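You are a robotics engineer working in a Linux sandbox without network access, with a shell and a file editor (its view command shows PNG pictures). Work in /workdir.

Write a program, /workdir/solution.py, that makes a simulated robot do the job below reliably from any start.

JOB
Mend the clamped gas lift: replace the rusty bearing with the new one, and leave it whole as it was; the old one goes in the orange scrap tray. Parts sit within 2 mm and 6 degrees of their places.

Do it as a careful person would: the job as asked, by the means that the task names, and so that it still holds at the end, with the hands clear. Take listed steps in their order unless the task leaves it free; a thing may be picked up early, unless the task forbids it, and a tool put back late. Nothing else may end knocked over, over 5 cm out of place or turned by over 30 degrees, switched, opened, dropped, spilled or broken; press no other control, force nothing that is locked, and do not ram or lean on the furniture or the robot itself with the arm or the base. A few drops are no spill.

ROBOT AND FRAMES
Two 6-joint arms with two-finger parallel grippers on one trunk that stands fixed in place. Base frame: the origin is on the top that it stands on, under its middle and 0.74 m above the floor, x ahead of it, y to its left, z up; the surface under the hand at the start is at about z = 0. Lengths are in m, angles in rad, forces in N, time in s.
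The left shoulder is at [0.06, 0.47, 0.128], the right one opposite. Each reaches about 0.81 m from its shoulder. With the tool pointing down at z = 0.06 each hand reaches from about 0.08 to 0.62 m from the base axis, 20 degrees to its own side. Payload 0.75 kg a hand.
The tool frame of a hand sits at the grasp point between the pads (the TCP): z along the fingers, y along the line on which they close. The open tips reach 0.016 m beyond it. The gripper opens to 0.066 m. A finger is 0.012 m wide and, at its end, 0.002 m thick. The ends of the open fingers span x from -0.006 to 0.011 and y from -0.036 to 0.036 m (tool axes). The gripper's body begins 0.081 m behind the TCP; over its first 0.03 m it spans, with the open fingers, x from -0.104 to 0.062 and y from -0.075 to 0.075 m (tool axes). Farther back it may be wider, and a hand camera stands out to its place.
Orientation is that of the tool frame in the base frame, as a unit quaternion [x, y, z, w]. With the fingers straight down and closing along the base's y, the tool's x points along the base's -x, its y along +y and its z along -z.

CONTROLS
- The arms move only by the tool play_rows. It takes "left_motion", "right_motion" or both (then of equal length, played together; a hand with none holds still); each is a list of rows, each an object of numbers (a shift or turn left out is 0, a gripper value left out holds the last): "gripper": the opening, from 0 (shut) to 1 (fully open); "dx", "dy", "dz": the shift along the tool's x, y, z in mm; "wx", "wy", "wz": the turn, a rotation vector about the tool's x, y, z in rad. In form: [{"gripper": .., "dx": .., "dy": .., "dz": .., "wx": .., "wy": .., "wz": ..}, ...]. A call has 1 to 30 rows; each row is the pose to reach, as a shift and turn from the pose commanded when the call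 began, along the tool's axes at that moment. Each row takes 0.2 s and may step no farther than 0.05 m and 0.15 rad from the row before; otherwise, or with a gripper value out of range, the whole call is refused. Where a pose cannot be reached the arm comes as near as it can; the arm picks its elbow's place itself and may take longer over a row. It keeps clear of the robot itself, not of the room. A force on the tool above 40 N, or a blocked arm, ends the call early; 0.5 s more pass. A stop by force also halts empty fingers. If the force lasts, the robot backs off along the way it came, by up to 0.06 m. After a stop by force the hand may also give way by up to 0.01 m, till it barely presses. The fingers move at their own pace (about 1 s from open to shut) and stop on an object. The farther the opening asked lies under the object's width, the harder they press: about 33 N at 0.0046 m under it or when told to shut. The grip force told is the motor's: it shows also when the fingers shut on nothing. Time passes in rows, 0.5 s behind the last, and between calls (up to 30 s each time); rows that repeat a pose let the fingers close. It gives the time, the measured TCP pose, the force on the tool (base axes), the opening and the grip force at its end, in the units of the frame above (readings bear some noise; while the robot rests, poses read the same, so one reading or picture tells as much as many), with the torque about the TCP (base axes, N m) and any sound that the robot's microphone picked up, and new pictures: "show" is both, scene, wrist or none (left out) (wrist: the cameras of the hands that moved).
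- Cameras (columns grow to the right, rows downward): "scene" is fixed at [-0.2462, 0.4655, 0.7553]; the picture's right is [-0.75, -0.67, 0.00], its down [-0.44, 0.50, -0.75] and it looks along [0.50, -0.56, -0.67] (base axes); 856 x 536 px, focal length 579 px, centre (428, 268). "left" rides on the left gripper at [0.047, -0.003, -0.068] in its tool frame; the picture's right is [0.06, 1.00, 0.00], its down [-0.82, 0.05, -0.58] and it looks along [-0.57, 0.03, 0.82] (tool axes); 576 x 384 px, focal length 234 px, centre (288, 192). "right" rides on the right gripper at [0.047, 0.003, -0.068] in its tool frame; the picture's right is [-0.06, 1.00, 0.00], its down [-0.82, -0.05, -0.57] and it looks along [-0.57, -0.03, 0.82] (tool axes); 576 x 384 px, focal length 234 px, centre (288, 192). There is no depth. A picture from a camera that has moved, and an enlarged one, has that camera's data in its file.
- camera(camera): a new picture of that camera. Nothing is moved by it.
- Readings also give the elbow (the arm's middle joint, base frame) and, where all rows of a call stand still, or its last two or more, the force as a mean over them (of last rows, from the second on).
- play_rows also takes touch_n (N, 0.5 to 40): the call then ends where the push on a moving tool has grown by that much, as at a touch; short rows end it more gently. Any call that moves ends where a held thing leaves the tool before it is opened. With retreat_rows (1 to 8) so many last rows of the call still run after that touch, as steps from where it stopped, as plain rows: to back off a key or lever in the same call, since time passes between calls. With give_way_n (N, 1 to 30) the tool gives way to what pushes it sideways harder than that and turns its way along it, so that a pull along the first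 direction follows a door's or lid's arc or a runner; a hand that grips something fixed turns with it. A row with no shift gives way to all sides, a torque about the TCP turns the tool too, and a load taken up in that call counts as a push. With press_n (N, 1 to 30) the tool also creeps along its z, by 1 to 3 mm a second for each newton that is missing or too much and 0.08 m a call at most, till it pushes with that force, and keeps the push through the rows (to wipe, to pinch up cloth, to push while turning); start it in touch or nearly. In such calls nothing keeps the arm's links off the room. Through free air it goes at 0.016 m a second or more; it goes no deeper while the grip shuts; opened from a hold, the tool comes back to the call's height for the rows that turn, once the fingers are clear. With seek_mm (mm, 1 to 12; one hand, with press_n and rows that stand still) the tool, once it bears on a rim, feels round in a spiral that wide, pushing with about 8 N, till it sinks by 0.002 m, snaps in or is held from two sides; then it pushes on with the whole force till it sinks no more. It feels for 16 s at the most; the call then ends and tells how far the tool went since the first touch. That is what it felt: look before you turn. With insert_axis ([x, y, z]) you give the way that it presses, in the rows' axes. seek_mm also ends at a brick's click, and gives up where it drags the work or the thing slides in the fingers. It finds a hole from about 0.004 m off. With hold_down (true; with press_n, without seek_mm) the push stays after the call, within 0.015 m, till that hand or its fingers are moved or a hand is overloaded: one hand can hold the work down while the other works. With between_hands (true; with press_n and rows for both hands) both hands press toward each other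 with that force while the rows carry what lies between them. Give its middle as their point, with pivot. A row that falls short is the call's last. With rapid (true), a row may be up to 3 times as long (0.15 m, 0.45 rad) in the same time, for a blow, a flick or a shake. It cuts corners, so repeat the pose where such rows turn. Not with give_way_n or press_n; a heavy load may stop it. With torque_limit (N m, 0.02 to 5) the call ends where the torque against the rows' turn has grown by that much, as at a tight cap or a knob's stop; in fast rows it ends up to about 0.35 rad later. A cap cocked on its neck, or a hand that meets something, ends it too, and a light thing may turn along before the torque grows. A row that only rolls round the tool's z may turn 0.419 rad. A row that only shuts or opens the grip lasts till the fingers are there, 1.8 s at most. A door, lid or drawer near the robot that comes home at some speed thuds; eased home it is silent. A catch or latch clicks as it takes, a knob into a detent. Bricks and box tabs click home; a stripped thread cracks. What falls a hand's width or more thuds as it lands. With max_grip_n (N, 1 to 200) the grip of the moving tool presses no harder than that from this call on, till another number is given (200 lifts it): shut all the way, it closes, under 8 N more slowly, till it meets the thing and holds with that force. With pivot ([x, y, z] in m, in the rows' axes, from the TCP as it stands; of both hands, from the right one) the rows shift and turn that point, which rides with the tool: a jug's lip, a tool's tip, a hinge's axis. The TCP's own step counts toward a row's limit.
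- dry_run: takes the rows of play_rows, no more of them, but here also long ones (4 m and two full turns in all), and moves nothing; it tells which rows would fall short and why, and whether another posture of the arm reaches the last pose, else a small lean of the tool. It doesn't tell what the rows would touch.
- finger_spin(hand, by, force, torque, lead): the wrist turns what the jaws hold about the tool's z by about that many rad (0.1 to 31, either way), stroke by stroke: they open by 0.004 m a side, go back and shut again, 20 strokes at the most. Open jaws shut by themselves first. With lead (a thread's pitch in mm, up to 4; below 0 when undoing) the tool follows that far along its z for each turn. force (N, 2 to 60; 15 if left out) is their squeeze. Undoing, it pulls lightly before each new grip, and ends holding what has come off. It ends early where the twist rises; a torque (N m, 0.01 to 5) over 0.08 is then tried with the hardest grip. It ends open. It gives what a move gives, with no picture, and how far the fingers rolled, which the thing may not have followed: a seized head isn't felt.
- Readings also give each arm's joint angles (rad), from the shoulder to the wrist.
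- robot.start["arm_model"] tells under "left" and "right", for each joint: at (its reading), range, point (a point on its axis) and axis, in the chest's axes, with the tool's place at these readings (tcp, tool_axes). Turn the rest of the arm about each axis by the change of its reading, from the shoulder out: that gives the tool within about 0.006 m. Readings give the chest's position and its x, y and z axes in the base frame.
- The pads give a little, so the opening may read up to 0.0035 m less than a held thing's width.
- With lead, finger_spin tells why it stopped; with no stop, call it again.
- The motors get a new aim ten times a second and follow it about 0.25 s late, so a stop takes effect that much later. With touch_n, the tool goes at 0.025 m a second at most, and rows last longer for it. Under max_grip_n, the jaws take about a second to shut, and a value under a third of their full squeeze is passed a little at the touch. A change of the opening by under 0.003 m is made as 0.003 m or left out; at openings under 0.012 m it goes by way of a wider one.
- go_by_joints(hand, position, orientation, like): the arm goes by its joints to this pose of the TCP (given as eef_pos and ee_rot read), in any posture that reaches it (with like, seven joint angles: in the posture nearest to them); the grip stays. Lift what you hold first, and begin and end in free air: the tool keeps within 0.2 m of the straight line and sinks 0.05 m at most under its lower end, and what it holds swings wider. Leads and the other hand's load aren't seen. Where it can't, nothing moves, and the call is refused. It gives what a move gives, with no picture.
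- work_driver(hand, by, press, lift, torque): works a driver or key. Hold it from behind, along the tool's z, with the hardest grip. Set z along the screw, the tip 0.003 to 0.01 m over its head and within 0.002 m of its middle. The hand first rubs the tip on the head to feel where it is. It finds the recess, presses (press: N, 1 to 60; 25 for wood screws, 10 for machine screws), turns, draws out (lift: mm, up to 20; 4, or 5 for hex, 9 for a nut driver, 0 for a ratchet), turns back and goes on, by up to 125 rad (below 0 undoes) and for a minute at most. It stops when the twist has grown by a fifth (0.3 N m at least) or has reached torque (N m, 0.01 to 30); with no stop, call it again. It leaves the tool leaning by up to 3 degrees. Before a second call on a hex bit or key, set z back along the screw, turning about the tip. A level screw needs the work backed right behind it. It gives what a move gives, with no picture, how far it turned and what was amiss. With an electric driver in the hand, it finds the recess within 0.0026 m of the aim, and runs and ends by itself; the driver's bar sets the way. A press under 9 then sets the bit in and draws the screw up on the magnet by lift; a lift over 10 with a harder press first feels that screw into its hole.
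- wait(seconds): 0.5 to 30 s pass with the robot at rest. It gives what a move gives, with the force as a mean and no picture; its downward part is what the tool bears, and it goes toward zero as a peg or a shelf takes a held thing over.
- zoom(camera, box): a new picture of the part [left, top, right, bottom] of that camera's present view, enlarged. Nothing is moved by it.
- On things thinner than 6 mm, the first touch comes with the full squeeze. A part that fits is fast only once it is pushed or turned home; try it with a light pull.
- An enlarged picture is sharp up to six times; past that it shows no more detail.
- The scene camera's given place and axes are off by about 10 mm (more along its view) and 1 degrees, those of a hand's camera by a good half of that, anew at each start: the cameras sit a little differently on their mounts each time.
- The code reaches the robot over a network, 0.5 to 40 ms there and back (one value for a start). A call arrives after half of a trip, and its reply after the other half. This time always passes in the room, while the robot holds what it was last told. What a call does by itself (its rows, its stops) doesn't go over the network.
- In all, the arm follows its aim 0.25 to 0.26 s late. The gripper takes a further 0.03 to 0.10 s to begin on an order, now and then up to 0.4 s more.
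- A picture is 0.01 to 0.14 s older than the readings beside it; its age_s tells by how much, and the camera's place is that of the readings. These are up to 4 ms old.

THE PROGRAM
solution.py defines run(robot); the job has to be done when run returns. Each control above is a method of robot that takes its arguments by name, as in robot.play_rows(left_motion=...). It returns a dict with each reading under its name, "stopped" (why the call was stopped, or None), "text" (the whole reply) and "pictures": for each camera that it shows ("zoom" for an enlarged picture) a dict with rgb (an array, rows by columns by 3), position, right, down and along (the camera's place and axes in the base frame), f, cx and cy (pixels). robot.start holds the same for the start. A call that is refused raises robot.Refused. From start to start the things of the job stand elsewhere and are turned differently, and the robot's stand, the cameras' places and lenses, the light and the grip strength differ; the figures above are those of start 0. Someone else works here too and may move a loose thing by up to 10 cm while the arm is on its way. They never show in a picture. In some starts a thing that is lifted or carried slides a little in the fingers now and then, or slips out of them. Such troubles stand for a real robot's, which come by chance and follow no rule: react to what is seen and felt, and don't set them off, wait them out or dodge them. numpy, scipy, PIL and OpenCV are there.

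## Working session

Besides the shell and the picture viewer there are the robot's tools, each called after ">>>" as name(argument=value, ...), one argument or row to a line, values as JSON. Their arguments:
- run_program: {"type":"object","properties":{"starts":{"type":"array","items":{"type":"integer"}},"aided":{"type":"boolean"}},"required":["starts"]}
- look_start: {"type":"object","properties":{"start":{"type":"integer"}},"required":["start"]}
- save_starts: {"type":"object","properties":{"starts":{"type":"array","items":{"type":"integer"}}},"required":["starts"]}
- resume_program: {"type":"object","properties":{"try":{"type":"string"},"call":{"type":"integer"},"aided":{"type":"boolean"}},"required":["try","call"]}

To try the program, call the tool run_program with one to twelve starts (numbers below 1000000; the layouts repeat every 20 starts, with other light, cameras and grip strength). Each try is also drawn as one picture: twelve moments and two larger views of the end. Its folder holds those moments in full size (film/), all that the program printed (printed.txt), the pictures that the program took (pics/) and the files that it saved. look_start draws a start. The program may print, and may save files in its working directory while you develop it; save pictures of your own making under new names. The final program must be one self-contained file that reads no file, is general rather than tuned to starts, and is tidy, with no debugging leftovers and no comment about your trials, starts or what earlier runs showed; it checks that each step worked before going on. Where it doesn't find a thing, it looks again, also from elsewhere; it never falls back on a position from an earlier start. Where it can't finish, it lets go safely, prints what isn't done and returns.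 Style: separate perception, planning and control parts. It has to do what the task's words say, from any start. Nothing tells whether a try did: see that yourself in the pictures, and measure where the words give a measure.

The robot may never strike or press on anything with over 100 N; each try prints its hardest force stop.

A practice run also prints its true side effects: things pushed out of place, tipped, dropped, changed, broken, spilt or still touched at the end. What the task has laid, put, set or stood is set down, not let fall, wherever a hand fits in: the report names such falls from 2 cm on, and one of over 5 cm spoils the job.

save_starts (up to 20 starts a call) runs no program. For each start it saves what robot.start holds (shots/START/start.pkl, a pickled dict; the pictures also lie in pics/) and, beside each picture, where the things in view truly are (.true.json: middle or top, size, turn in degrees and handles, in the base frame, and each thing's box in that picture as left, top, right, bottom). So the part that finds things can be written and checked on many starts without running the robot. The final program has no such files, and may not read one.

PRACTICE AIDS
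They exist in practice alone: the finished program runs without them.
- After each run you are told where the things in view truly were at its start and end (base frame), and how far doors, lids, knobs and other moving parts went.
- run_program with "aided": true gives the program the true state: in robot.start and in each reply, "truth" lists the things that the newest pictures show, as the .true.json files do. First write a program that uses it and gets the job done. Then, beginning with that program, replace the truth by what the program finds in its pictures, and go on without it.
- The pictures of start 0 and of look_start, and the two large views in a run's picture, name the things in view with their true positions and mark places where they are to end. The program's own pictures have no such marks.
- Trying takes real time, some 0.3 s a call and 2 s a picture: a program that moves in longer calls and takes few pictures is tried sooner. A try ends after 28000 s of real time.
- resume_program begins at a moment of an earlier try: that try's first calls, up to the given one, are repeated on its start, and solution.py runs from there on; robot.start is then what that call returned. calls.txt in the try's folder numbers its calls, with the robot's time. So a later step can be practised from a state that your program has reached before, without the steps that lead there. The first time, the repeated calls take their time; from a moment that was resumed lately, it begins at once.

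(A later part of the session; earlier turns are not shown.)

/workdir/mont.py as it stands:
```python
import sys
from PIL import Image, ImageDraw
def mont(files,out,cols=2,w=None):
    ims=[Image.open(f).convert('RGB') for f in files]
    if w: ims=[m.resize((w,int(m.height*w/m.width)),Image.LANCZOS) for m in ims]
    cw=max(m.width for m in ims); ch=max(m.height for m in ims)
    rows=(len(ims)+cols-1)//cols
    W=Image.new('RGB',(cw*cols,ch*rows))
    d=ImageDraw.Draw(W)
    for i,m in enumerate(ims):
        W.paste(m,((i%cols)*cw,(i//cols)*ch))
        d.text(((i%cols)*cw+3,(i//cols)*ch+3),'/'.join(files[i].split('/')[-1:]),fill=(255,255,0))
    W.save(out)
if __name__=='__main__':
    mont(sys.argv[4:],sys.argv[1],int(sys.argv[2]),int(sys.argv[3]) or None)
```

>>> run_program(
  starts=[2,0,3,1],
  aided=true,
)

```text
start 2: the program ran to its end; ended at 84 s after 58 calls; force stops 0; side effects: gl washer is still touched; picture: runs/014_start2/film.png
truly, at the start (base frame, m): new bearing middle [0.205, -0.21, 0.022], turned -90.0 degrees; outer tube middle [0.25, -0.05, 0.133], turned -90.0 degrees; brass washer middle [0.25, -0.05, 0.196], turned -90.0 degrees; retaining cap middle [0.25, -0.05, 0.207], turned -90.0 degrees; orange scrap tray top [0.203, 0.181, 0.004], turned -62.0 degrees; orange scrap tray middle [0.203, 0.181, 0.014], turned -62.0 degrees
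truly, at the end (base frame, m): new bearing middle [0.205, -0.21, 0.022], turned -90.0 degrees; outer tube middle [0.25, -0.05, 0.133], turned -91.0 degrees; brass washer middle [0.249, -0.051, 0.216], turned -90.0 degrees; orange scrap tray top [0.203, 0.181, 0.004], turned -62.0 degrees; leaflet middle [0.477, -0.002, 0.133], turned -98.0 degrees; orange scrap tray middle [0.203, 0.181, 0.014], turned -62.0 degrees
0.    12.1] 0.028 retaining cap -> az20
  54.0 #40         T retaining cap [0.416, -0.469, 0.255] tilt 0
  54.0 #40   SET_DOWN right [ 410.1 -470.    -3.9] az20
  56.9 #41          T retaining cap [0.419, -0.472, 0.021] tilt 1
  56.9 #41    settle 1 miss [-2.6 -0.4 -1.5] bias [-0.6 -0.6 -0. ]
  58.6 #42          T retaining cap [0.416, -0.472, 0.016] tilt 0
  60.3 #43          T retaining cap [0.417, -0.472, 0.012] tilt 0
  61.8 #44          T retaining cap [0.416, -0.472, 0.008] tilt 0
  63.4 #45          T retaining cap [0.419, -0.472, 0.008] tilt 0
  65.3 #46          T retaining cap [0.421, -0.472, 0.008] tilt 0
  65.3 #46    sink False off [ 4.7  0.4 25.2] at [ 414.8 -469.6    1.3] F [-5.0, 1.8, 8.2]
  69.5 #50    pic 18 at [ 414.  -471.4   40.5]
  69.5 #50    find_round [ 414.8 -469.6   12.3] 0.008 0.010 -> <[ 416.1 -470.8   12.7] tilt 0.0 sh 0.91>
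  69.5 #50    paint_share  -> 1.000
  69.5 #50  TAKE_OFF right brass washer
  76.0 #51   GRASP right brass washer [249.3 -50.9 192. ] az86 True
  77.4 #52    settle 1 miss [0.2 1.  0.4] bias [-0.5 -0.3  0.1]
  77.4 #53    pic 19 at [249.4 -53.4 206.7]
  77.4 #53    find_round [249.3 -50.9 192. ] 0.006 0.005 -> <[248.8 -51.4 192.5] tilt 0.0 sh 0.77>
  77.4 #53    paint_share  -> 1.000
  78.8 #54    settle 1 miss [ 0.6 -0.3  0.8] bias [-0.3 -0.4  0.3]
  80.4 #55          T outer tube [0.25, -0.05, 0.133] tilt 1
  80.4 #55          T brass washer [0.25, -0.05, 0.196] tilt 1
  81.5 #56    grip 22.6 32.8 at [248.2 -50.8 189.9]
  81.5 #56   grasp  -> [248.7 -52.1 188.5]
  83.7 #57         T brass washer [0.249, -0.051, 0.216] tilt 1
  83.7 #58   pic 20 at [248.4 -52.8 210.3]
  83.7 #58   find_round [248.1 -52.  214.2] 0.005 0.005 -> <[248.2 -52.4 212.6] tilt 0.0 sh 0.45>
Traceback (most recent call last):
  File "solution.py", line 1156, in run
    try: _run(Spy(robot))
         ~~~~^^^^^^^^^^^^
  File "solution.py", line 1080, in run
    Job(robot).run()
    ~~~~~~~~~~~~~~^^
  File "solution.py", line 1065, in run
    self.take_off(right, part)
    ~~~~~~~~~~~~~^^^^^^^^^^^^^
  File "solution.py", line 1108, in w
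    try: r=fn(*a,**k)
           ~~^^^^^^^^
  File "solution.py", line 983, in take_off
    self.check_grip(arm)
    ~~~~~~~~~~~~~~~^^^^^
  File "solution.py", line 1108, in w
    try: r=fn(*a,**k)
           ~~^^^^^^^^
  File "solution.py", line 953, in check_grip
    raise Mishap("it doesn't sit squarely in the fingers")
<run_path>.Mishap: it doesn't sit squarely in the fingers

  83.7 #58  END cpu 3

start 0: the program ran to its end; ended at 264 s after 167 calls; force stops 0; side effects: gl worn is still touched; picture: runs/014_start0/film.png
truly, at the start (base frame, m): new bearing middle [0.23, -0.131, 0.01], turned -106.0 degrees; outer tube middle [0.25, 0.05, 0.133], turned -90.0 degrees; brass washer middle [0.25, 0.05, 0.196], turned -90.0 degrees; retaining cap middle [0.25, 0.05, 0.207], turned -90.0 degrees; orange scrap tray top [0.119, 0.151, 0.004], turned -100.0 degrees; leaflet middle [0.475, -0.024, 0.133], turned -74.0 degrees; orange scrap tray middle [0.119, 0.151, 0.014], turned -100.0 degrees
truly, at the end (base frame, m): rubber bumper middle [0.25, 0.05, 0.135], turned -90.0 degrees; thrust washer middle [0.25, 0.05, 0.171], turned -95.0 degrees; new bearing middle [0.23, -0.131, 0.01], turned -106.0 degrees; thrust washer middle [0.464, -0.54, 0.002], turned -169.0 degrees; cushion ring middle [0.408, -0.416, 0.004], turned -148.0 degrees; outer tube middle [0.554, -0.471, 0.061], turned -159.0 degrees; brass washer middle [0.407, -0.53, 0.002], turned -168.0 degrees; retaining cap middle [0.414, -0.474, 0.008], turned -159.0 degrees; rusty bearing middle [0.251, 0.048, 0.222], turned -92.0 degrees; orange scrap tray top [0.119, 0.151, 0.004], turned -100.0 degrees; leaflet middle [0.475, -0.024, 0.133], turned -74.0 degrees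; orange scrap tray middle [0.119, 0.151, 0.014], turned -100.0 degrees
7 248.6]
 245.0 #146   find_patch  -> <[246.2  50.  168.9] tilt 0.0 sh 0.88>
 246.2 #148   pic 32 at [246.9  49.1 226.1]
 246.2 #148   find_patch  -> <[248.5  50.7 168.9] tilt 0.0 sh 0.85>
 246.2 #149   pic 33 at [246.9  49.1 226.1]
 246.2 #149   find_round [248.5  50.7 196.9] 0.005 0.012 -> <[249.7  53.4 211.2] tilt 0.0 sh 0.95>
 246.2 #150   pic 34 at [246.9  49.1 226.1]
 246.2 #150   find_rectangle  -> <[240.9  42.   12.4] tilt 3.9 sh 0.89>
 246.2 #150   level [0. 0. 0.] -> [ 3.295 -2.524  0.   ]
 247.8 #152   pic 35 at [250.2  54.  241.5]
 247.8 #152   find_patch  -> <[251.4  54.8 183.3] tilt 0.0 sh 0.96>
 247.8 #153   pic 36 at [250.2  54.  241.5]
 247.8 #153   find_round [251.4  54.8 211.3] 0.005 0.012 -> <[251.4  54.9 212.7] tilt 0.0 sh 0.97>
 247.8 #154   pic 37 at [250.2  54.  241.5]
 247.8 #154   find_rectangle  -> <[251.9  54.1  13.1] tilt 0.3 sh 0.89>
 247.8 #154   level [ 3.289 -2.467  0.   ] -> [ 3.542 -2.308  0.   ]
 247.8 #154  TAKE_OFF left rusty bearing
 249.6 #155   GRASP left rusty bearing [251.3  55.1 184.6] az-85 False
 251.0 #156    settle 1 miss [ 0.1 -0.4  1.3] bias [ 0.  -0.1  0.4]
 251.0 #157    pic 38 at [250.8  54.6 198. ]
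 251.0 #157    find_round [251.3  55.1 184.6] 0.006 0.005 -> <[253.   54.8 184.5] tilt 0.0 sh 0.95>
 251.0 #157    paint_share  -> 0.900
 259.8 #164    settle 7 miss [ 0.2 -0.1  0.9] bias [ 0.3 -0.4  3.3]
 260.9 #165          T thrust washer [0.25, 0.05, 0.171] tilt 2
 260.9 #165    grip 24.6 33.6 at [254.6  56.7 179.7]
 260.9 #165   grasp  -> [253.   55.5 180.5]
 264.3 #166         T rusty bearing [0.251, 0.048, 0.222] tilt 2
 264.3 #167   pic 39 at [253.3  53.5 224.9]
 264.3 #167   find_round [253.9  54.3 229. ] 0.005 0.005 -> <[253.3  53.6 230.1] tilt 0.0 sh 0.43>
Traceback (most recent call last):
  File "solution.py", line 1156, in run
    try: _run(Spy(robot))
         ~~~~^^^^^^^^^^^^
  File "solution.py", line 1080, in run
    Job(robot).run()
    ~~~~~~~~~~~~~~^^
  File "solution.py", line 1069, in run
    self.take_off(left, RUSTY)
    ~~~~~~~~~~~~~^^^^^^^^^^^^^
  File "solution.py", line 1108, in w
    try: r=fn(*a,**k)
           ~~^^^^^^^^
  File "solution.py", line 983, in take_off
    self.check_grip(arm)
    ~~~~~~~~~~~~~~~^^^^^
  File "solution.py", line 1108, in w
    try: r=fn(*a,**k)
           ~~^^^^^^^^
  File "solution.py", line 953, in check_grip
    raise Mishap("it doesn't sit squarely in the fingers")
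<run_path>.Mishap: it doesn't sit squarely in the fingers

 264.3 #167  END cpu 6

start 3: the program ran to its end; ended at 264 s after 166 calls; force stops 0; side effects: gl worn is still touched; picture: runs/014_start3/film.png
truly, at the start (base frame, m): new bearing middle [0.287, -0.206, 0.015], turned -99.0 degrees; outer tube middle [0.3, 0.0, 0.133], turned -90.0 degrees; brass washer middle [0.3, 0.0, 0.196], turned -90.0 degrees; retaining cap middle [0.3, 0.0, 0.207], turned -90.0 degrees; orange scrap tray top [0.316, 0.17, 0.004], turned -65.0 degrees; orange scrap tray middle [0.316, 0.17, 0.014], turned -65.0 degrees
truly, at the end (base frame, m): rubber bumper middle [0.3, 0.0, 0.135], turned -90.0 degrees; thrust washer middle [0.3, 0.0, 0.171], turned -91.0 degrees; new bearing middle [0.287, -0.206, 0.015], turned -99.0 degrees; thrust washer middle [0.472, -0.528, 0.002], turned -164.0 degrees; cushion ring middle [0.414, -0.409, 0.004], turned -147.0 degrees; outer tube middle [0.558, -0.465, 0.061], turned -156.0 degrees; retaining cap middle [0.422, -0.463, 0.008], turned -155.0 degrees; rusty bearing middle [0.3, 0.0, 0.219], turned -90.0 degrees; orange scrap tray top [0.316, 0.17, 0.004], turned -65.0 degrees; orange scrap tray middle [0.316, 0.17, 0.014], turned -65.0 degrees; leaflet middle [0.562, -0.053, 0.133], turned -91.0 degrees
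239.1]
 251.4 #152   find_patch  -> <[302.4   2.8 178.6] tilt 0.0 sh 0.91>
 251.4 #153         T rubber bumper [0.3, 0.0, 0.135] tilt 0
 251.4 #153   pic 32 at [302.3   2.5 239.1]
 251.4 #153   find_round [302.4   2.8 206.6] 0.005 0.012 -> <[300.3   1.4 202.7] tilt 0.0 sh 0.98>
 251.4 #154   pic 33 at [302.3   2.5 239.1]
 251.4 #154   find_rectangle  -> <[312.5   5.8   3.2] tilt 3.5 sh 0.85>
 251.4 #154   level [0. 0. 0.] -> [-1.271  3.476  0.   ]
 253.0 #156   pic 34 at [297.7  -0.2 232.1]
 253.0 #156   find_patch  -> <[297.6   0.6 175. ] tilt 0.0 sh 0.97>
 253.0 #157   pic 35 at [297.8  -0.2 232.1]
 253.0 #157   find_round [297.6   0.6 203. ] 0.005 0.012 -> <[297.5   0.2 204. ] tilt 0.0 sh 0.99>
 253.0 #158   pic 36 at [297.8  -0.2 232.1]
 253.0 #158   find_rectangle  -> <[297.7  -0.1   4.2] tilt 0.4 sh 0.89>
 253.0 #158   level [-1.247  3.48   0.   ] -> [-1.173  3.541  0.   ]
 253.0 #158  TAKE_OFF left rusty bearing
 254.8 #159   GRASP left rusty bearing [297.4   0.2 176. ] az-83 False
 256.3 #160    settle 1 miss [-0.2  0.2 -0.4] bias [-0.   0.1 -0.1]
 256.3 #161    pic 37 at [296.8   0.3 191.1]
 256.3 #161    find_round [297.4   0.2 176. ] 0.006 0.005 -> <[296.3  -0.3 176.5] tilt 0.0 sh 0.93>
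 256.3 #161    paint_share  -> 0.850
 259.2 #163    settle 2 miss [0.2 0.6 0.7] bias [-0.2  0.2  0.4]
 260.3 #164          T thrust washer [0.3, 0.0, 0.171] tilt 2
 260.3 #164          T rusty bearing [0.3, 0.0, 0.176] tilt 2
 260.3 #164    grip 24.5 33.2 at [296.   -0.1 171.8]
 260.3 #164   grasp  -> [296.2   0.4 172.5]
 263.7 #165         T rusty bearing [0.3, 0.0, 0.219] tilt 2
 263.7 #166   pic 38 at [296.7   0.7 214.2]
 263.7 #166   find_round [297.5   0.6 218.5] 0.005 0.005 -> <[296.9  -0.1 218.4] tilt 0.0 sh 0.29>
Traceback (most recent call last):
  File "solution.py", line 1156, in run
    try: _run(Spy(robot))
         ~~~~^^^^^^^^^^^^
  File "solution.py", line 1080, in run
    Job(robot).run()
    ~~~~~~~~~~~~~~^^
  File "solution.py", line 1069, in run
    self.take_off(left, RUSTY)
    ~~~~~~~~~~~~~^^^^^^^^^^^^^
  File "solution.py", line 1108, in w
    try: r=fn(*a,**k)
           ~~^^^^^^^^
  File "solution.py", line 983, in take_off
    self.check_grip(arm)
    ~~~~~~~~~~~~~~~^^^^^
  File "solution.py", line 1108, in w
    try: r=fn(*a,**k)
           ~~^^^^^^^^
  File "solution.py", line 953, in check_grip
    raise Mishap("it doesn't sit squarely in the fingers")
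<run_path>.Mishap: it doesn't sit squarely in the fingers

 263.7 #166  END cpu 6

start 1: the program ran to its end; ended at 120 s after 79 calls; force stops 0; side effects: none; picture: runs/014_start1/film.png
truly, at the start (base frame, m): new bearing middle [0.284, -0.262, 0.01], turned -87.0 degrees; outer tube middle [0.3, -0.1, 0.133], turned -90.0 degrees; brass washer middle [0.3, -0.1, 0.196], turned -90.0 degrees; retaining cap middle [0.3, -0.1, 0.207], turned -90.0 degrees; orange scrap tray top [0.225, 0.099, 0.004], turned -59.0 degrees; leaflet middle [0.552, -0.043, 0.133], turned -72.0 degrees
truly, at the end (base frame, m): new bearing middle [0.284, -0.262, 0.01], turned -87.0 degrees; outer tube middle [0.3, -0.1, 0.133], turned -93.0 degrees; brass washer middle [0.41, -0.517, 0.002], turned -142.0 degrees; retaining cap middle [0.413, -0.463, 0.008], turned -146.0 degrees; orange scrap tray top [0.225, 0.099, 0.004], turned -59.0 degrees; orange scrap tray middle [0.225, 0.099, 0.014], turned -59.0 degrees; leaflet middle [0.552, -0.043, 0.133], turned -72.0 degrees
-103.8  219.8] tilt 0.0 sh 0.78>
  82.9 #60   paint_share  -> 1.000
  82.9 #60   check_grip right -> [ 1.9  0.  -3.7]
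  82.9 #60  LAY_ASIDE right brass washer
  82.9 #61         T brass washer [0.298, -0.101, 0.216] tilt 1
  82.9 #61   stance right [ 404.9 -525.     4.9] 0.033 brass washer -> az11
  88.4 #62         T brass washer [0.406, -0.525, 0.25] tilt 1
  88.4 #62   SET_DOWN right [ 404.9 -525.     0.9] az11
  91.3 #63          T brass washer [0.406, -0.518, 0.016] tilt 1
  91.3 #63    settle 1 miss [-0.9  0.8 -1.4] bias [-0.1 -0.  -0.1]
  92.9 #64          T brass washer [0.406, -0.518, 0.012] tilt 1
  94.7 #65          T brass washer [0.406, -0.518, 0.008] tilt 1
  96.2 #66          T brass washer [0.406, -0.517, 0.004] tilt 1
  97.8 #67          T brass washer [0.407, -0.517, 0.002] tilt 0
  99.7 #68          T brass washer [0.41, -0.517, 0.002] tilt 0
  99.7 #68    sink False off [ 3.9 -0.3 24.5] at [ 408.8 -525.3    0.5] F [-3.9, 1.1, 8.5]
 103.8 #72    pic 21 at [ 408.  -525.7   32.7]
 103.8 #72    find_round [ 408.8 -525.3    4.5] 0.008 0.010 -> <[ 408.4 -522.9    4.8] tilt 0.0 sh 0.94>
 103.8 #72    paint_share  -> 1.000
 103.8 #72  TAKE_OFF right outer tube
 110.3 #73   GRASP right outer tube [ 296.2 -102.2  193.8] az77 False
 111.8 #74    settle 1 miss [ 0.9  0.2 -1.2] bias [ 0.2  0.1 -0.5]
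 111.8 #75    pic 22 at [ 295.  -102.   210.1]
 111.8 #75    find_round [ 296.2 -102.2  193.8] 0.006 0.005 -> <[ 297.9 -102.2  195.4] tilt 0.0 sh 0.93>
 111.8 #75    paint_share  -> 1.000
 115.5 #76    settle 1 miss [ 0.2 -0.   0.5] bias [ 0.3  0.  -0.3]
 117.2 #77          T outer tube [0.299, -0.1, 0.134] tilt 0
 117.2 #77    grip 49.2 33.0 at [ 299.2 -104.2  147. ]
 118.3 #78          T outer tube [0.3, -0.1, 0.133] tilt 0
Traceback (most recent call last):
  File "solution.py", line 1156, in run
    try: _run(Spy(robot))
         ~~~~^^^^^^^^^^^^
  File "solution.py", line 1080, in run
    Job(robot).run()
    ~~~~~~~~~~~~~~^^
  File "solution.py", line 1065, in run
    self.take_off(right, part)
    ~~~~~~~~~~~~~^^^^^^^^^^^^^
  File "solution.py", line 1108, in w
    try: r=fn(*a,**k)
           ~~^^^^^^^^
  File "solution.py", line 981, in take_off
    goal = self.grasp(arm, part, tip + part.seat * UP, axes, part is BRASS)
  File "solution.py", line 1108, in w
    try: r=fn(*a,**k)
           ~~^^^^^^^^
  File "solution.py", line 973, in grasp
    raise Mishap("the fingers missed it")
<run_path>.Mishap: the fingers missed it

 119.5 #79  END cpu 3
```

```bash
cd /workdir; python3 mont.py /tmp/m.png 3 576 runs/014_start2/020*.png runs/014_start0/039*.png runs/014_start3/038*.png runs/014_start3/037*.png runs/014_start3/00[3-9]*.png runs/014_start3/01[0-3]*.png; grep -v " T \|paint_share\|pic " runs/014_start3/printed.txt | cut -c1-150 | head -120
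```

```text
   0.0 #0  SURVEY 
   0.0 #0   WAKE left
   5.3 #4    find_fingers  -> <[354.8 470.5 138.6] tilt 140.1 sh 1.00>
   7.7 #5   WAKE right
  13.0 #9    find_fingers  -> <[ 362.1 -466.8  135.4] tilt 149.8 sh 1.00>
  13.0 #9   SPOT right
  13.0 #9    find_lift  -> <[294.   0. 207.] tilt 0.0 sh 0.91>
  13.0 #9   spot  -> <[294.   0. 207.] tilt 0.0 sh 0.91>
  13.0 #9   MEASURE_BOARD 
  13.0 #9    SPOT right
  13.0 #9     find_patch  -> <[ 265.  -218.5    6. ] tilt 0.0 sh 0.87>
  13.0 #9    spot  -> <[ 265.  -218.5    6. ] tilt 0.0 sh 0.87>
  17.5 #11    find_patch  -> <[ 283.9 -203.4    6. ] tilt 0.0 sh 0.95>
  17.5 #12    stance right [ 283.9 -203.4   86. ] 0.066 -> az70
  19.0 #13    LEVEL_ON_BOARD az70
  21.3 #15     find_rectangle  -> <[ 278.9 -206.9    5.6] tilt 1.9 sh 1.00>
  21.3 #15     level [0. 0. 0.] -> [-0.544  1.819  0.   ]
  22.6 #17     find_rectangle  -> <[ 276.4 -208.2    5.9] tilt 0.3 sh 1.00>
  22.6 #17     level [-0.566  1.808  0.   ] -> [-0.793  1.598  0.   ]
  22.6 #17    level_on_board  -> True
  31.1 #23   MEASURE_LIFT right retaining cap [294.   0. 207.]
  37.1 #25    find_patch  -> <[294.3   5.4 215. ] tilt 0.0 sh 0.86>
  37.1 #26    find_round [294.3   5.4 215. ] 0.005 0.012 -> <[294.1   5.4 214.7] tilt 0.0 sh 0.96>
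  37.1 #27    find_rectangle  -> <[294.8   7.9  13.1] tilt 7.7 sh 0.58>
  37.1 #27    level [-1.243  1.21   0.   ] -> [-1.965  1.409  0.   ]
  37.1 #28  TAKE_OFF right retaining cap
  39.0 #29   GRASP right retaining cap [293.9   4.7 214.6] az84 False
  40.1 #30    settle 1 miss [-0.3 -0.4  1.3] bias [-0.1 -0.1  0.4]
  40.1 #31    find_round [293.9   4.7 214.6] 0.006 0.005 -> <[293.6   4.5 214.5] tilt 0.0 sh 0.92>
  44.4 #34    settle 3 miss [0.4 0.2 0.2] bias [-0.1  0.1  1.5]
  45.5 #35    grip 17.5 32.8 at [294.3   3.2 203.4]
  45.5 #35   grasp  -> [293.5   3.8 203.5]
  47.4 #36   !! play_rows {'heard': 'pop'}
  47.4 #37   find_round [292.7   4.2 233.5] 0.005 0.005 -> <[292.4   6.  233.8] tilt 0.0 sh 0.98>
  47.4 #37   check_grip right -> [ 7.8 -0.2 -8.9]
  47.4 #37  LAY_ASIDE right retaining cap
  47.4 #38   stance right [ 409.9 -469.9   15.9] 0.028 retaining cap -> az20
  53.2 #39   SET_DOWN right [ 409.9 -469.9   -0.1] az20
  57.2 #41    settle 2 miss [-0.1  0.2 -0.2] bias [-0.3  0.2  0.5]
  65.7 #46    sink False off [ 4.1 -0.7 23.2] at [ 414.  -470.6    3.1] F [-4.4, 0.1, 7.9]
  69.8 #50    find_round [ 414.  -470.6   14.1] 0.008 0.010 -> <[ 417.1 -468.7   15.9] tilt 0.0 sh 0.96>
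  69.8 #50  TAKE_OFF right brass washer
  77.2 #52   GRASP right brass washer [293.9   4.7 197.6] az84 True
  78.5 #53    settle 1 miss [ 0.7 -0.6  0.7] bias [-0.1  0.   0.7]
  78.5 #54    find_round [293.9   4.7 197.6] 0.006 0.005 -> <[293.7   4.3 197.4] tilt 0.0 sh 0.77>
  84.5 #59    settle 5 miss [ 0.1  0.4 -0.6] bias [ 0.2 -0.   0.7]
  87.3 #61    grip 22.7 33.4 at [294.2   4.3 195.1]
  87.3 #61   grasp  -> [293.6   3.6 193.4]
  89.4 #63   find_round [295.3   4.4 221.3] 0.005 0.005 -> <[294.8   4.6 220.7] tilt 0.0 sh 0.83>
  89.4 #63   check_grip right -> [ 2.7 -0.2 -2.9]
  89.4 #63  LAY_ASIDE right brass washer
  89.4 #64   stance right [ 404.9 -524.9    3.9] 0.033 brass washer -> az11
  95.6 #65   SET_DOWN right [ 404.9 -524.9   -0.1] az11
  98.5 #66    settle 1 miss [-0.7  0.  -1.2] bias [-0.  -0.   0.4]
 106.7 #71    sink False off [ 3.3 -0.4 25. ] at [ 408.2 -525.3   -0.1] F [-7.9, 1.0, 11.3]
 110.6 #75    find_round [ 408.2 -525.3    3.9] 0.008 0.010 -> <[ 409.9 -524.1    5.4] tilt 0.0 sh 0.73>
 110.6 #75  TAKE_OFF right outer tube
 118.4 #77   GRASP right outer tube [293.9   4.7 193.6] az84 False
 120.9 #79    settle 2 miss [-1.2 -0.7 -2.1] bias [-0.3  0.   1. ]
 120.9 #80    find_round [293.9   4.7 193.6] 0.006 0.005 -> <[294.    4.8 194.3] tilt 0.0 sh 0.83>
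 126.8 #83    settle 3 miss [-0.   0.6  0.5] bias [-0.3  0.4  0. ]
 128.4 #84    grip 48.3 33.5 at [294.5   3.5 145.9]
 128.4 #84   grasp  -> [293.9   4.1 146.3]
 133.1 #86   find_round [293.9   3.2 342.4] 0.005 0.005 -> <[293.9   4.7 342.9] tilt 0.0 sh 0.59>
 133.1 #86   check_grip right -> [ 26.    0.1 -41.3]
 133.1 #86  LAY_ASIDE right outer tube
 133.1 #87   stance right [ 549.9 -469.9  120.9] 0.056 outer tube -> az20
 140.0 #88   SET_DOWN right [ 549.9 -469.9   -0.1] az20
 143.9 #90    settle 2 miss [ 2.3 -1.2 -1.7] bias [ 1.2  0.3 -3.1]
 153.1 #95    sink False off [ 2.7  0.4 26.4] at [ 552.6 -469.5   74.3] F [-2.5, 1.0, 0.9]
 157.8 #99    find_round [ 552.6 -469.5  122.3] 0.008 0.010 -> <[ 553.2 -467.9  123.2] tilt 0.0 sh 0.49>
 157.8 #99  TAKE_OFF right cushion ring
 165.6 #101   GRASP right cushion ring [293.9   4.7 190.6] az84 False
 169.2 #104    settle 3 miss [0.3 0.1 1.9] bias [-0.3  0.4  1.7]
 169.2 #105    find_round [293.9   4.7 190.6] 0.006 0.005 -> <[294.1   4.5 191.2] tilt 0.0 sh 0.96>
 172.1 #107    settle 2 miss [ 0.1 -0.1  0.4] bias [-0.4  0.1  0.7]
 173.6 #108    grip 23.8 33.3 at [294.3   3.4 185.5]
 173.6 #108   grasp  -> [294.1   3.8 185.7]
 176.4 #110   find_round [293.4   4.4 225.9] 0.005 0.005 -> <[293.1   5.3 226.3] tilt 0.0 sh 0.88>
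 176.4 #110   check_grip right -> [ 4.5 -0.1 -4.5]
 176.4 #110  LAY_ASIDE right cushion ring
 176.4 #111   stance right [ 404.9 -414.9    7.9] 0.034 cushion ring -> az29
 181.9 #112   SET_DOWN right [ 404.9 -414.9   -0.1] az29
 185.0 #113    settle 1 miss [ 0.8  1.  -1.2] bias [-0.2  0.4  0.3]
 193.6 #118    sink False off [ 2.1 -0.4 23.4] at [ 407.  -415.3    0.8] F [-5.9, -2.1, 7.2]
 197.5 #122    find_round [ 407.  -415.3    6.3] 0.008 0.010 -> <[ 408.9 -413.5    8.1] tilt 0.0 sh 0.95>
 197.5 #122  TAKE_OFF right thrust washer
 204.2 #123   GRASP right thrust washer [293.9   4.7 182.6] az84 False
 205.7 #124    settle 1 miss [ 0.8 -0.1  0.8] bias [0.  0.4 0.6]
 205.7 #125    find_round [293.9   4.7 182.6] 0.006 0.005 -> <[294.    4.3 183.1] tilt 0.0 sh 0.68>
 214.3 #132    settle 7 miss [-0.5  1.2  2.6] bias [-0.7  0.5  0.1]
 215.4 #133    grip 27.6 33.1 at [294.3   2.9 176.6]
 215.4 #133   grasp  -> [293.9   3.6 178.6]
 218.3 #135   find_round [294.6   4.7 220.3] 0.005 0.005 -> <[294.6   6.8 222.7] tilt 0.0 sh 0.74>
 218.3 #135   check_grip right -> [ 6.  -0.1 -5.1]
 218.3 #135  LAY_ASIDE right thrust washer
 218.3 #136   stance right [ 459.9 -534.9    2.9] 0.038 thrust washer -> az11
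 224.9 #137   SET_DOWN right [ 459.9 -534.9   -0.1] az11
 227.8 #138    settle 1 miss [-0.5  1.  -1.9] bias [-0.9  0.8 -0.6]
 236.2 #143    sink False off [ 2.6 -0.6 25.8] at [ 462.5 -535.5    0.7] F [-4.7, -0.6, 10.6]
 241.0 #147    find_round [ 462.5 -535.5    3.7] 0.008 0.010 -> <[ 466.  -533.9    3.8] tilt 0.0 sh 0.62>
 244.7 #148  MEASURE_LIFT left rusty bearing [293.9   4.7 206.6]
 250.2 #150   find_patch  -> <[303.1   2.4 178.6] tilt 0.0 sh 0.93>
 251.4 #152   find_patch  -> <[302.4   2.8 178.6] tilt 0.0 sh 0.91>
 251.4 #153   find_round [302.4   2.8 206.6] 0.005 0.012 -> <[300.3   1.4 202.7] tilt 0.0 sh 0.98>
 251.4 #154   find_rectangle  -> <[312.5   5.8   3.2] tilt 3.5 sh 0.85>
 251.4 #154   level [0. 0. 0.] -> [-1.271  3.476  0.   ]
 253.0 #156   find_patch  -> <[297.6   0.6 175. ] tilt 0.0 sh 0.97>
 253.0 #157   find_round [297.6   0.6 203. ] 0.005 0.012 -> <[297.5   0.2 204. ] tilt 0.0 sh 0.99>
 253.0 #158   find_rectangle  -> <[297.7  -0.1   4.2] tilt 0.4 sh 0.89>
 253.0 #158   level [-1.247  3.48   0.   ] -> [-1.173  3.541  0.   ]
 253.0 #158  TAKE_OFF left rusty bearing
 254.8 #159   GRASP left rusty bearing [297.4   0.2 176. ] az-83 False
 256.3 #160    settle 1 miss [-0.2  0.2 -0.4] bias [-0.   0.1 -0.1]
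 256.3 #161    find_round [297.4   0.2 176. ] 0.006 0.005 -> <[296.3  -0.3 176.5] tilt 0.0 sh 0.93>
 259.2 #163    settle 2 miss [0.2 0.6 0.7] bias [-0.2  0.2  0.4]
 260.3 #164    grip 24.5 33.2 at [296.   -0.1 171.8]
 260.3 #164   grasp  -> [296.2   0.4 172.5]
 263.7 #166   find_round [297.5   0.6 218.5] 0.005 0.005 -> <[296.9  -0.1 218.4] tilt 0.0 sh 0.29>
Traceback (most recent call last):
```

View /tmp/m.png

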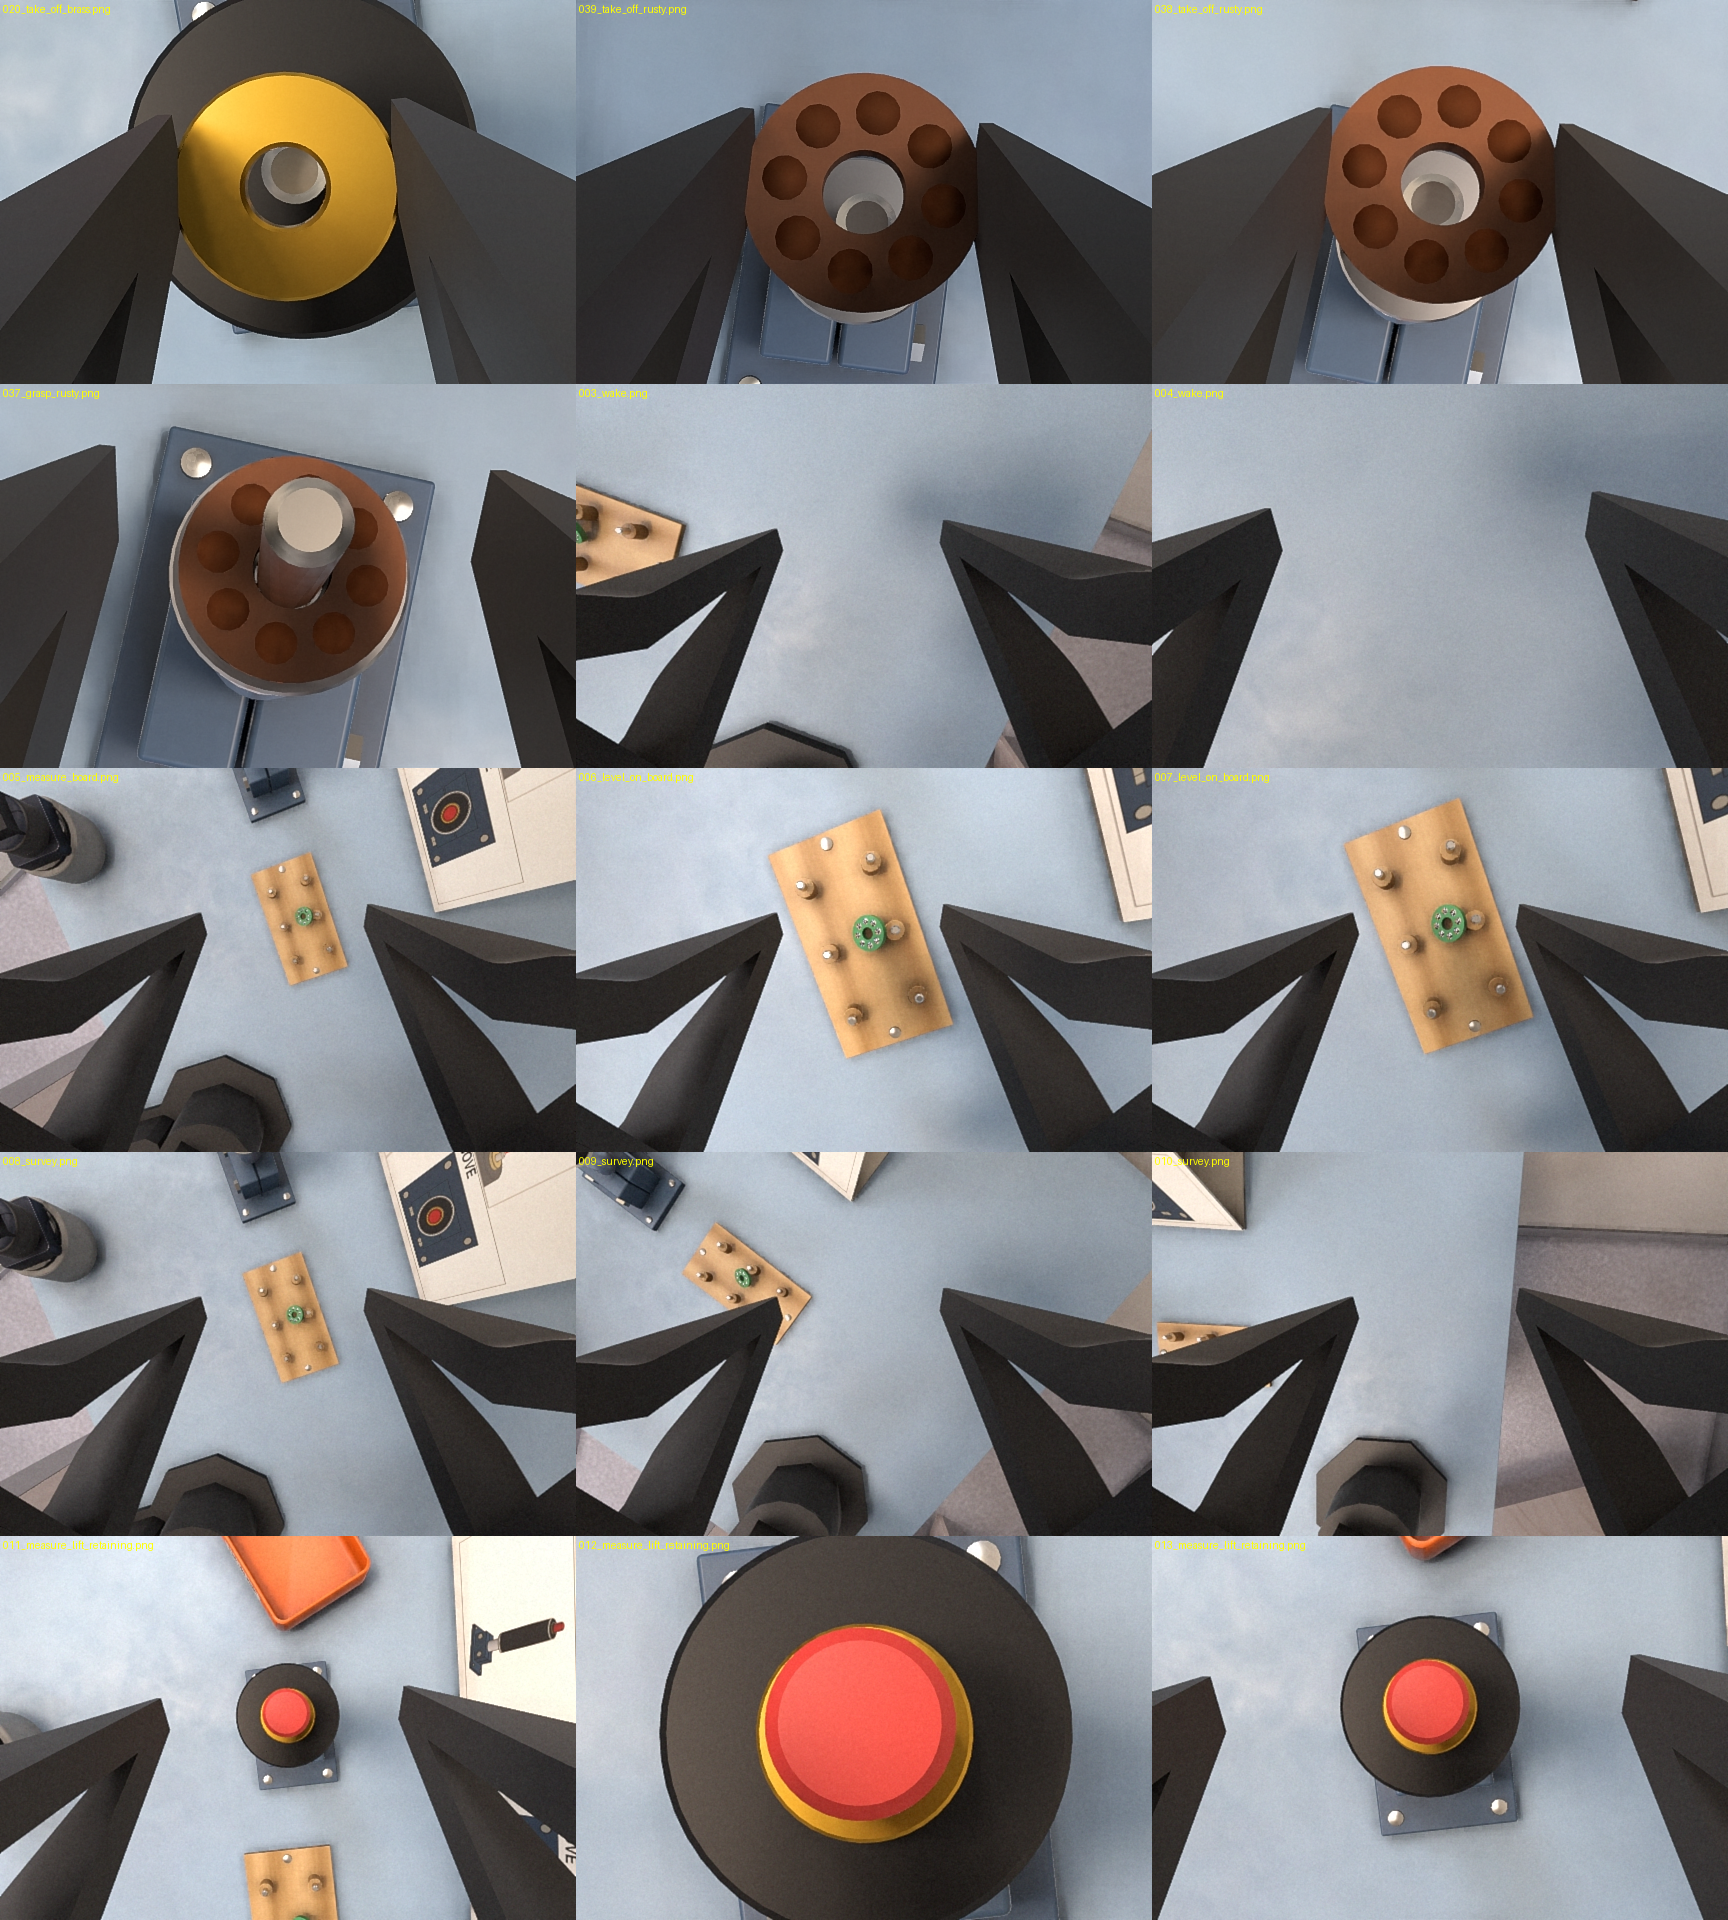

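```bash
cd /workdir && cat mk.sh && wc -l src/* dev/* && cat src/10_base.py
```

```text
#!/bin/bash
cd /workdir
if [ "$1" = final ]; then cat src/[1-5]*.py > solution.py; else cat src/[1-5]*.py dev/dbg.py ${1:+dev/$1.py} > solution.py; fi
python3 -m py_compile solution.py; python3 -m pyflakes solution.py 2>/dev/null
   108 src/10_base.py
   309 src/20_see.py
   194 src/30_plan.py
   183 src/40_arm.py
   286 src/50_job.py
    15 dev/a1.py
     5 dev/a10.py
     8 dev/a11.py
    13 dev/a12.py
     9 dev/a13.py
    16 dev/a14.py
     9 dev/a15.py
    10 dev/a16.py
    13 dev/a2.py
    10 dev/a3.py
    14 dev/a4.py
    55 dev/a5.py
    23 dev/a6.py
    35 dev/a7.py
    13 dev/a8.py
    18 dev/a9.py
    25 dev/chain.py
    51 dev/ctl0.py
    78 dev/dbg.py
    32 dev/e1.py
    11 dev/e10.py
    34 dev/e2.py
    29 dev/e3.py
    25 dev/e4.py
    18 dev/e5.py
    12 dev/e6.py
    21 dev/e7.py
    63 dev/e8.py
    56 dev/e9.py
    38 dev/exp.py
    46 dev/kin.py
    13 dev/lay.py
    45 dev/lib0.py
    15 dev/off.py
    17 dev/v0.py
  1975 total
"""Mends a clamped gas lift: takes it apart, swaps the rusty bearing for the new one and builds it up again.

The file has five parts: the things of the job, perception, planning, control, and the job's steps.
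Both hands work leaning forward, so that their cameras look straight down past the pads.
"""
from collections import namedtuple

import cv2
import numpy as np
from scipy import ndimage
from scipy.spatial.transform import Rotation

MM = 1e-3
UP = np.array([0.0, 0.0, 1.0])


def turn(vector):
    """The rotation matrix of a rotation vector."""
    return cv2.Rodrigues(np.asarray(vector, float))[0]


def turn_of(matrix):
    """The rotation vector of a rotation matrix."""
    return Rotation.from_matrix(matrix).as_rotvec()


def unit(vectors):
    return vectors / np.linalg.norm(vectors, axis=-1, keepdims=True)


def wrap(angle):
    return (angle + np.pi) % (2 * np.pi) - np.pi


def at_height(point, z):
    return np.array([point[0], point[1], z])


def heading(azimuth):
    return np.array([np.cos(azimuth), np.sin(azimuth), 0.0])


def apart(a, b):
    """The level distance between points."""
    return np.linalg.norm((np.asarray(a) - b)[..., :2], axis=-1)


class Mishap(Exception):
    """A step went wrong, and may be tried again."""


class Failure(Exception):
    """The job can't go on."""


# ---------------------------------------------------------------------------------------------------------
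# The things of the job
# ---------------------------------------------------------------------------------------------------------

class Part:
    """A round part of the lift; its measures are given in mm.

    rims: its outer edges as seen from above, each as radius and depth under its top.
    hole: the radius of the hole in its top.
    height, mouth: how far its top lies over its foot, and over where the rod enters it.
    seat: how far its top lies over the rod's tip in the whole lift.
    hold: how far under its top the pads take it.
    sag: how far its weight pulls a hand down."""

    def __init__(self, name, paint, rims, hole, height, mouth, seat, hold, sag=0):
        self.name, self.paint = name, paint
        self.rims = np.array(rims) * MM
        self.edges = np.array(rims + [(hole, 0)] if hole else rims) * MM
        self.radius = self.rims[:, 0].max()
        self.height, self.mouth, self.seat, self.hold, self.sag = np.array([height, mouth, seat, hold, sag]) * MM


CAP = Part("retaining cap", "red", [(8.05, 0), (9.6, 1.6)], 0, 16, 16, 8, 11)
BRASS = Part("brass washer", "brass", [(11.92, 0)], 4.75, 4, 4, -9, 4)
TUBE = Part("outer tube", "black", [(22.6, 0), (23.5, 0.8)], 4.74, 121, 3, -13, 48, sag=7)
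RING = Part("cushion ring", "orange", [(12.5, 0)], 5.2, 8, 8, -16, 5.5)
STEEL = Part("thrust washer", "steel", [(14.15, 0), (14.5, 0.35)], 4.7, 3, 3, -24, 4.5)
RUSTY = Part("rusty bearing", "rust", [(13, 0)], 5, 6, 5, -28, 4)
NEW = Part("new bearing", "green", [(13, 0)], 5, 6, 5, -28, 4)

ROD_RIMS = np.array([(2.8, 0), (4, 1.2)]) * MM
ROD_HEIGHT = 0.207
PLATE_SIZE, PLATE_HEIGHT = (0.12, 0.08), 8 * MM
BOARD_SIZE, BOARD_HEIGHT = (0.17, 0.09), 6 * MM
PEGS = np.array([(x, y, 0) for x in (-0.05, 0, 0.05) for y in (-0.025, 0.025)])
TRAY_SIZE, TRAY_HEIGHT, TRAY_FLOOR = (0.13, 0.10), 28 * MM, 4 * MM
LEAFLET_HEIGHT = 0.27

TABLE_COLOUR = np.array([0.59, 0.65, 0.72])
PAINTS = {  # the ranges of hue, saturation and value, in a light that gives the table its colour
    "red": ((-15, 10), (0.5, 1), (0.2, 9)),
    "orange": ((11, 38), (0.62, 1), (0.25, 9)),
    "rust": ((8, 32), (0.35, 1), (0.1, 0.85)),
    "brass": ((28, 62), (0.3, 1), (0.1, 9)),
    "wood": ((24, 50), (0.28, 0.66), (0.25, 9)),
    "green": ((85, 170), (0.18, 1), (0.15, 9)),
    "steel": ((-60, 300), (0, 0.3), (0.1, 9)),
    "black": ((-60, 300), (0, 1), (0, 0.33)),
    "paper": ((-30, 90), (0, 0.25), (0.55, 9)),
    "table": ((185, 235), (0.07, 0.45), (0.42, 9)),
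}
```

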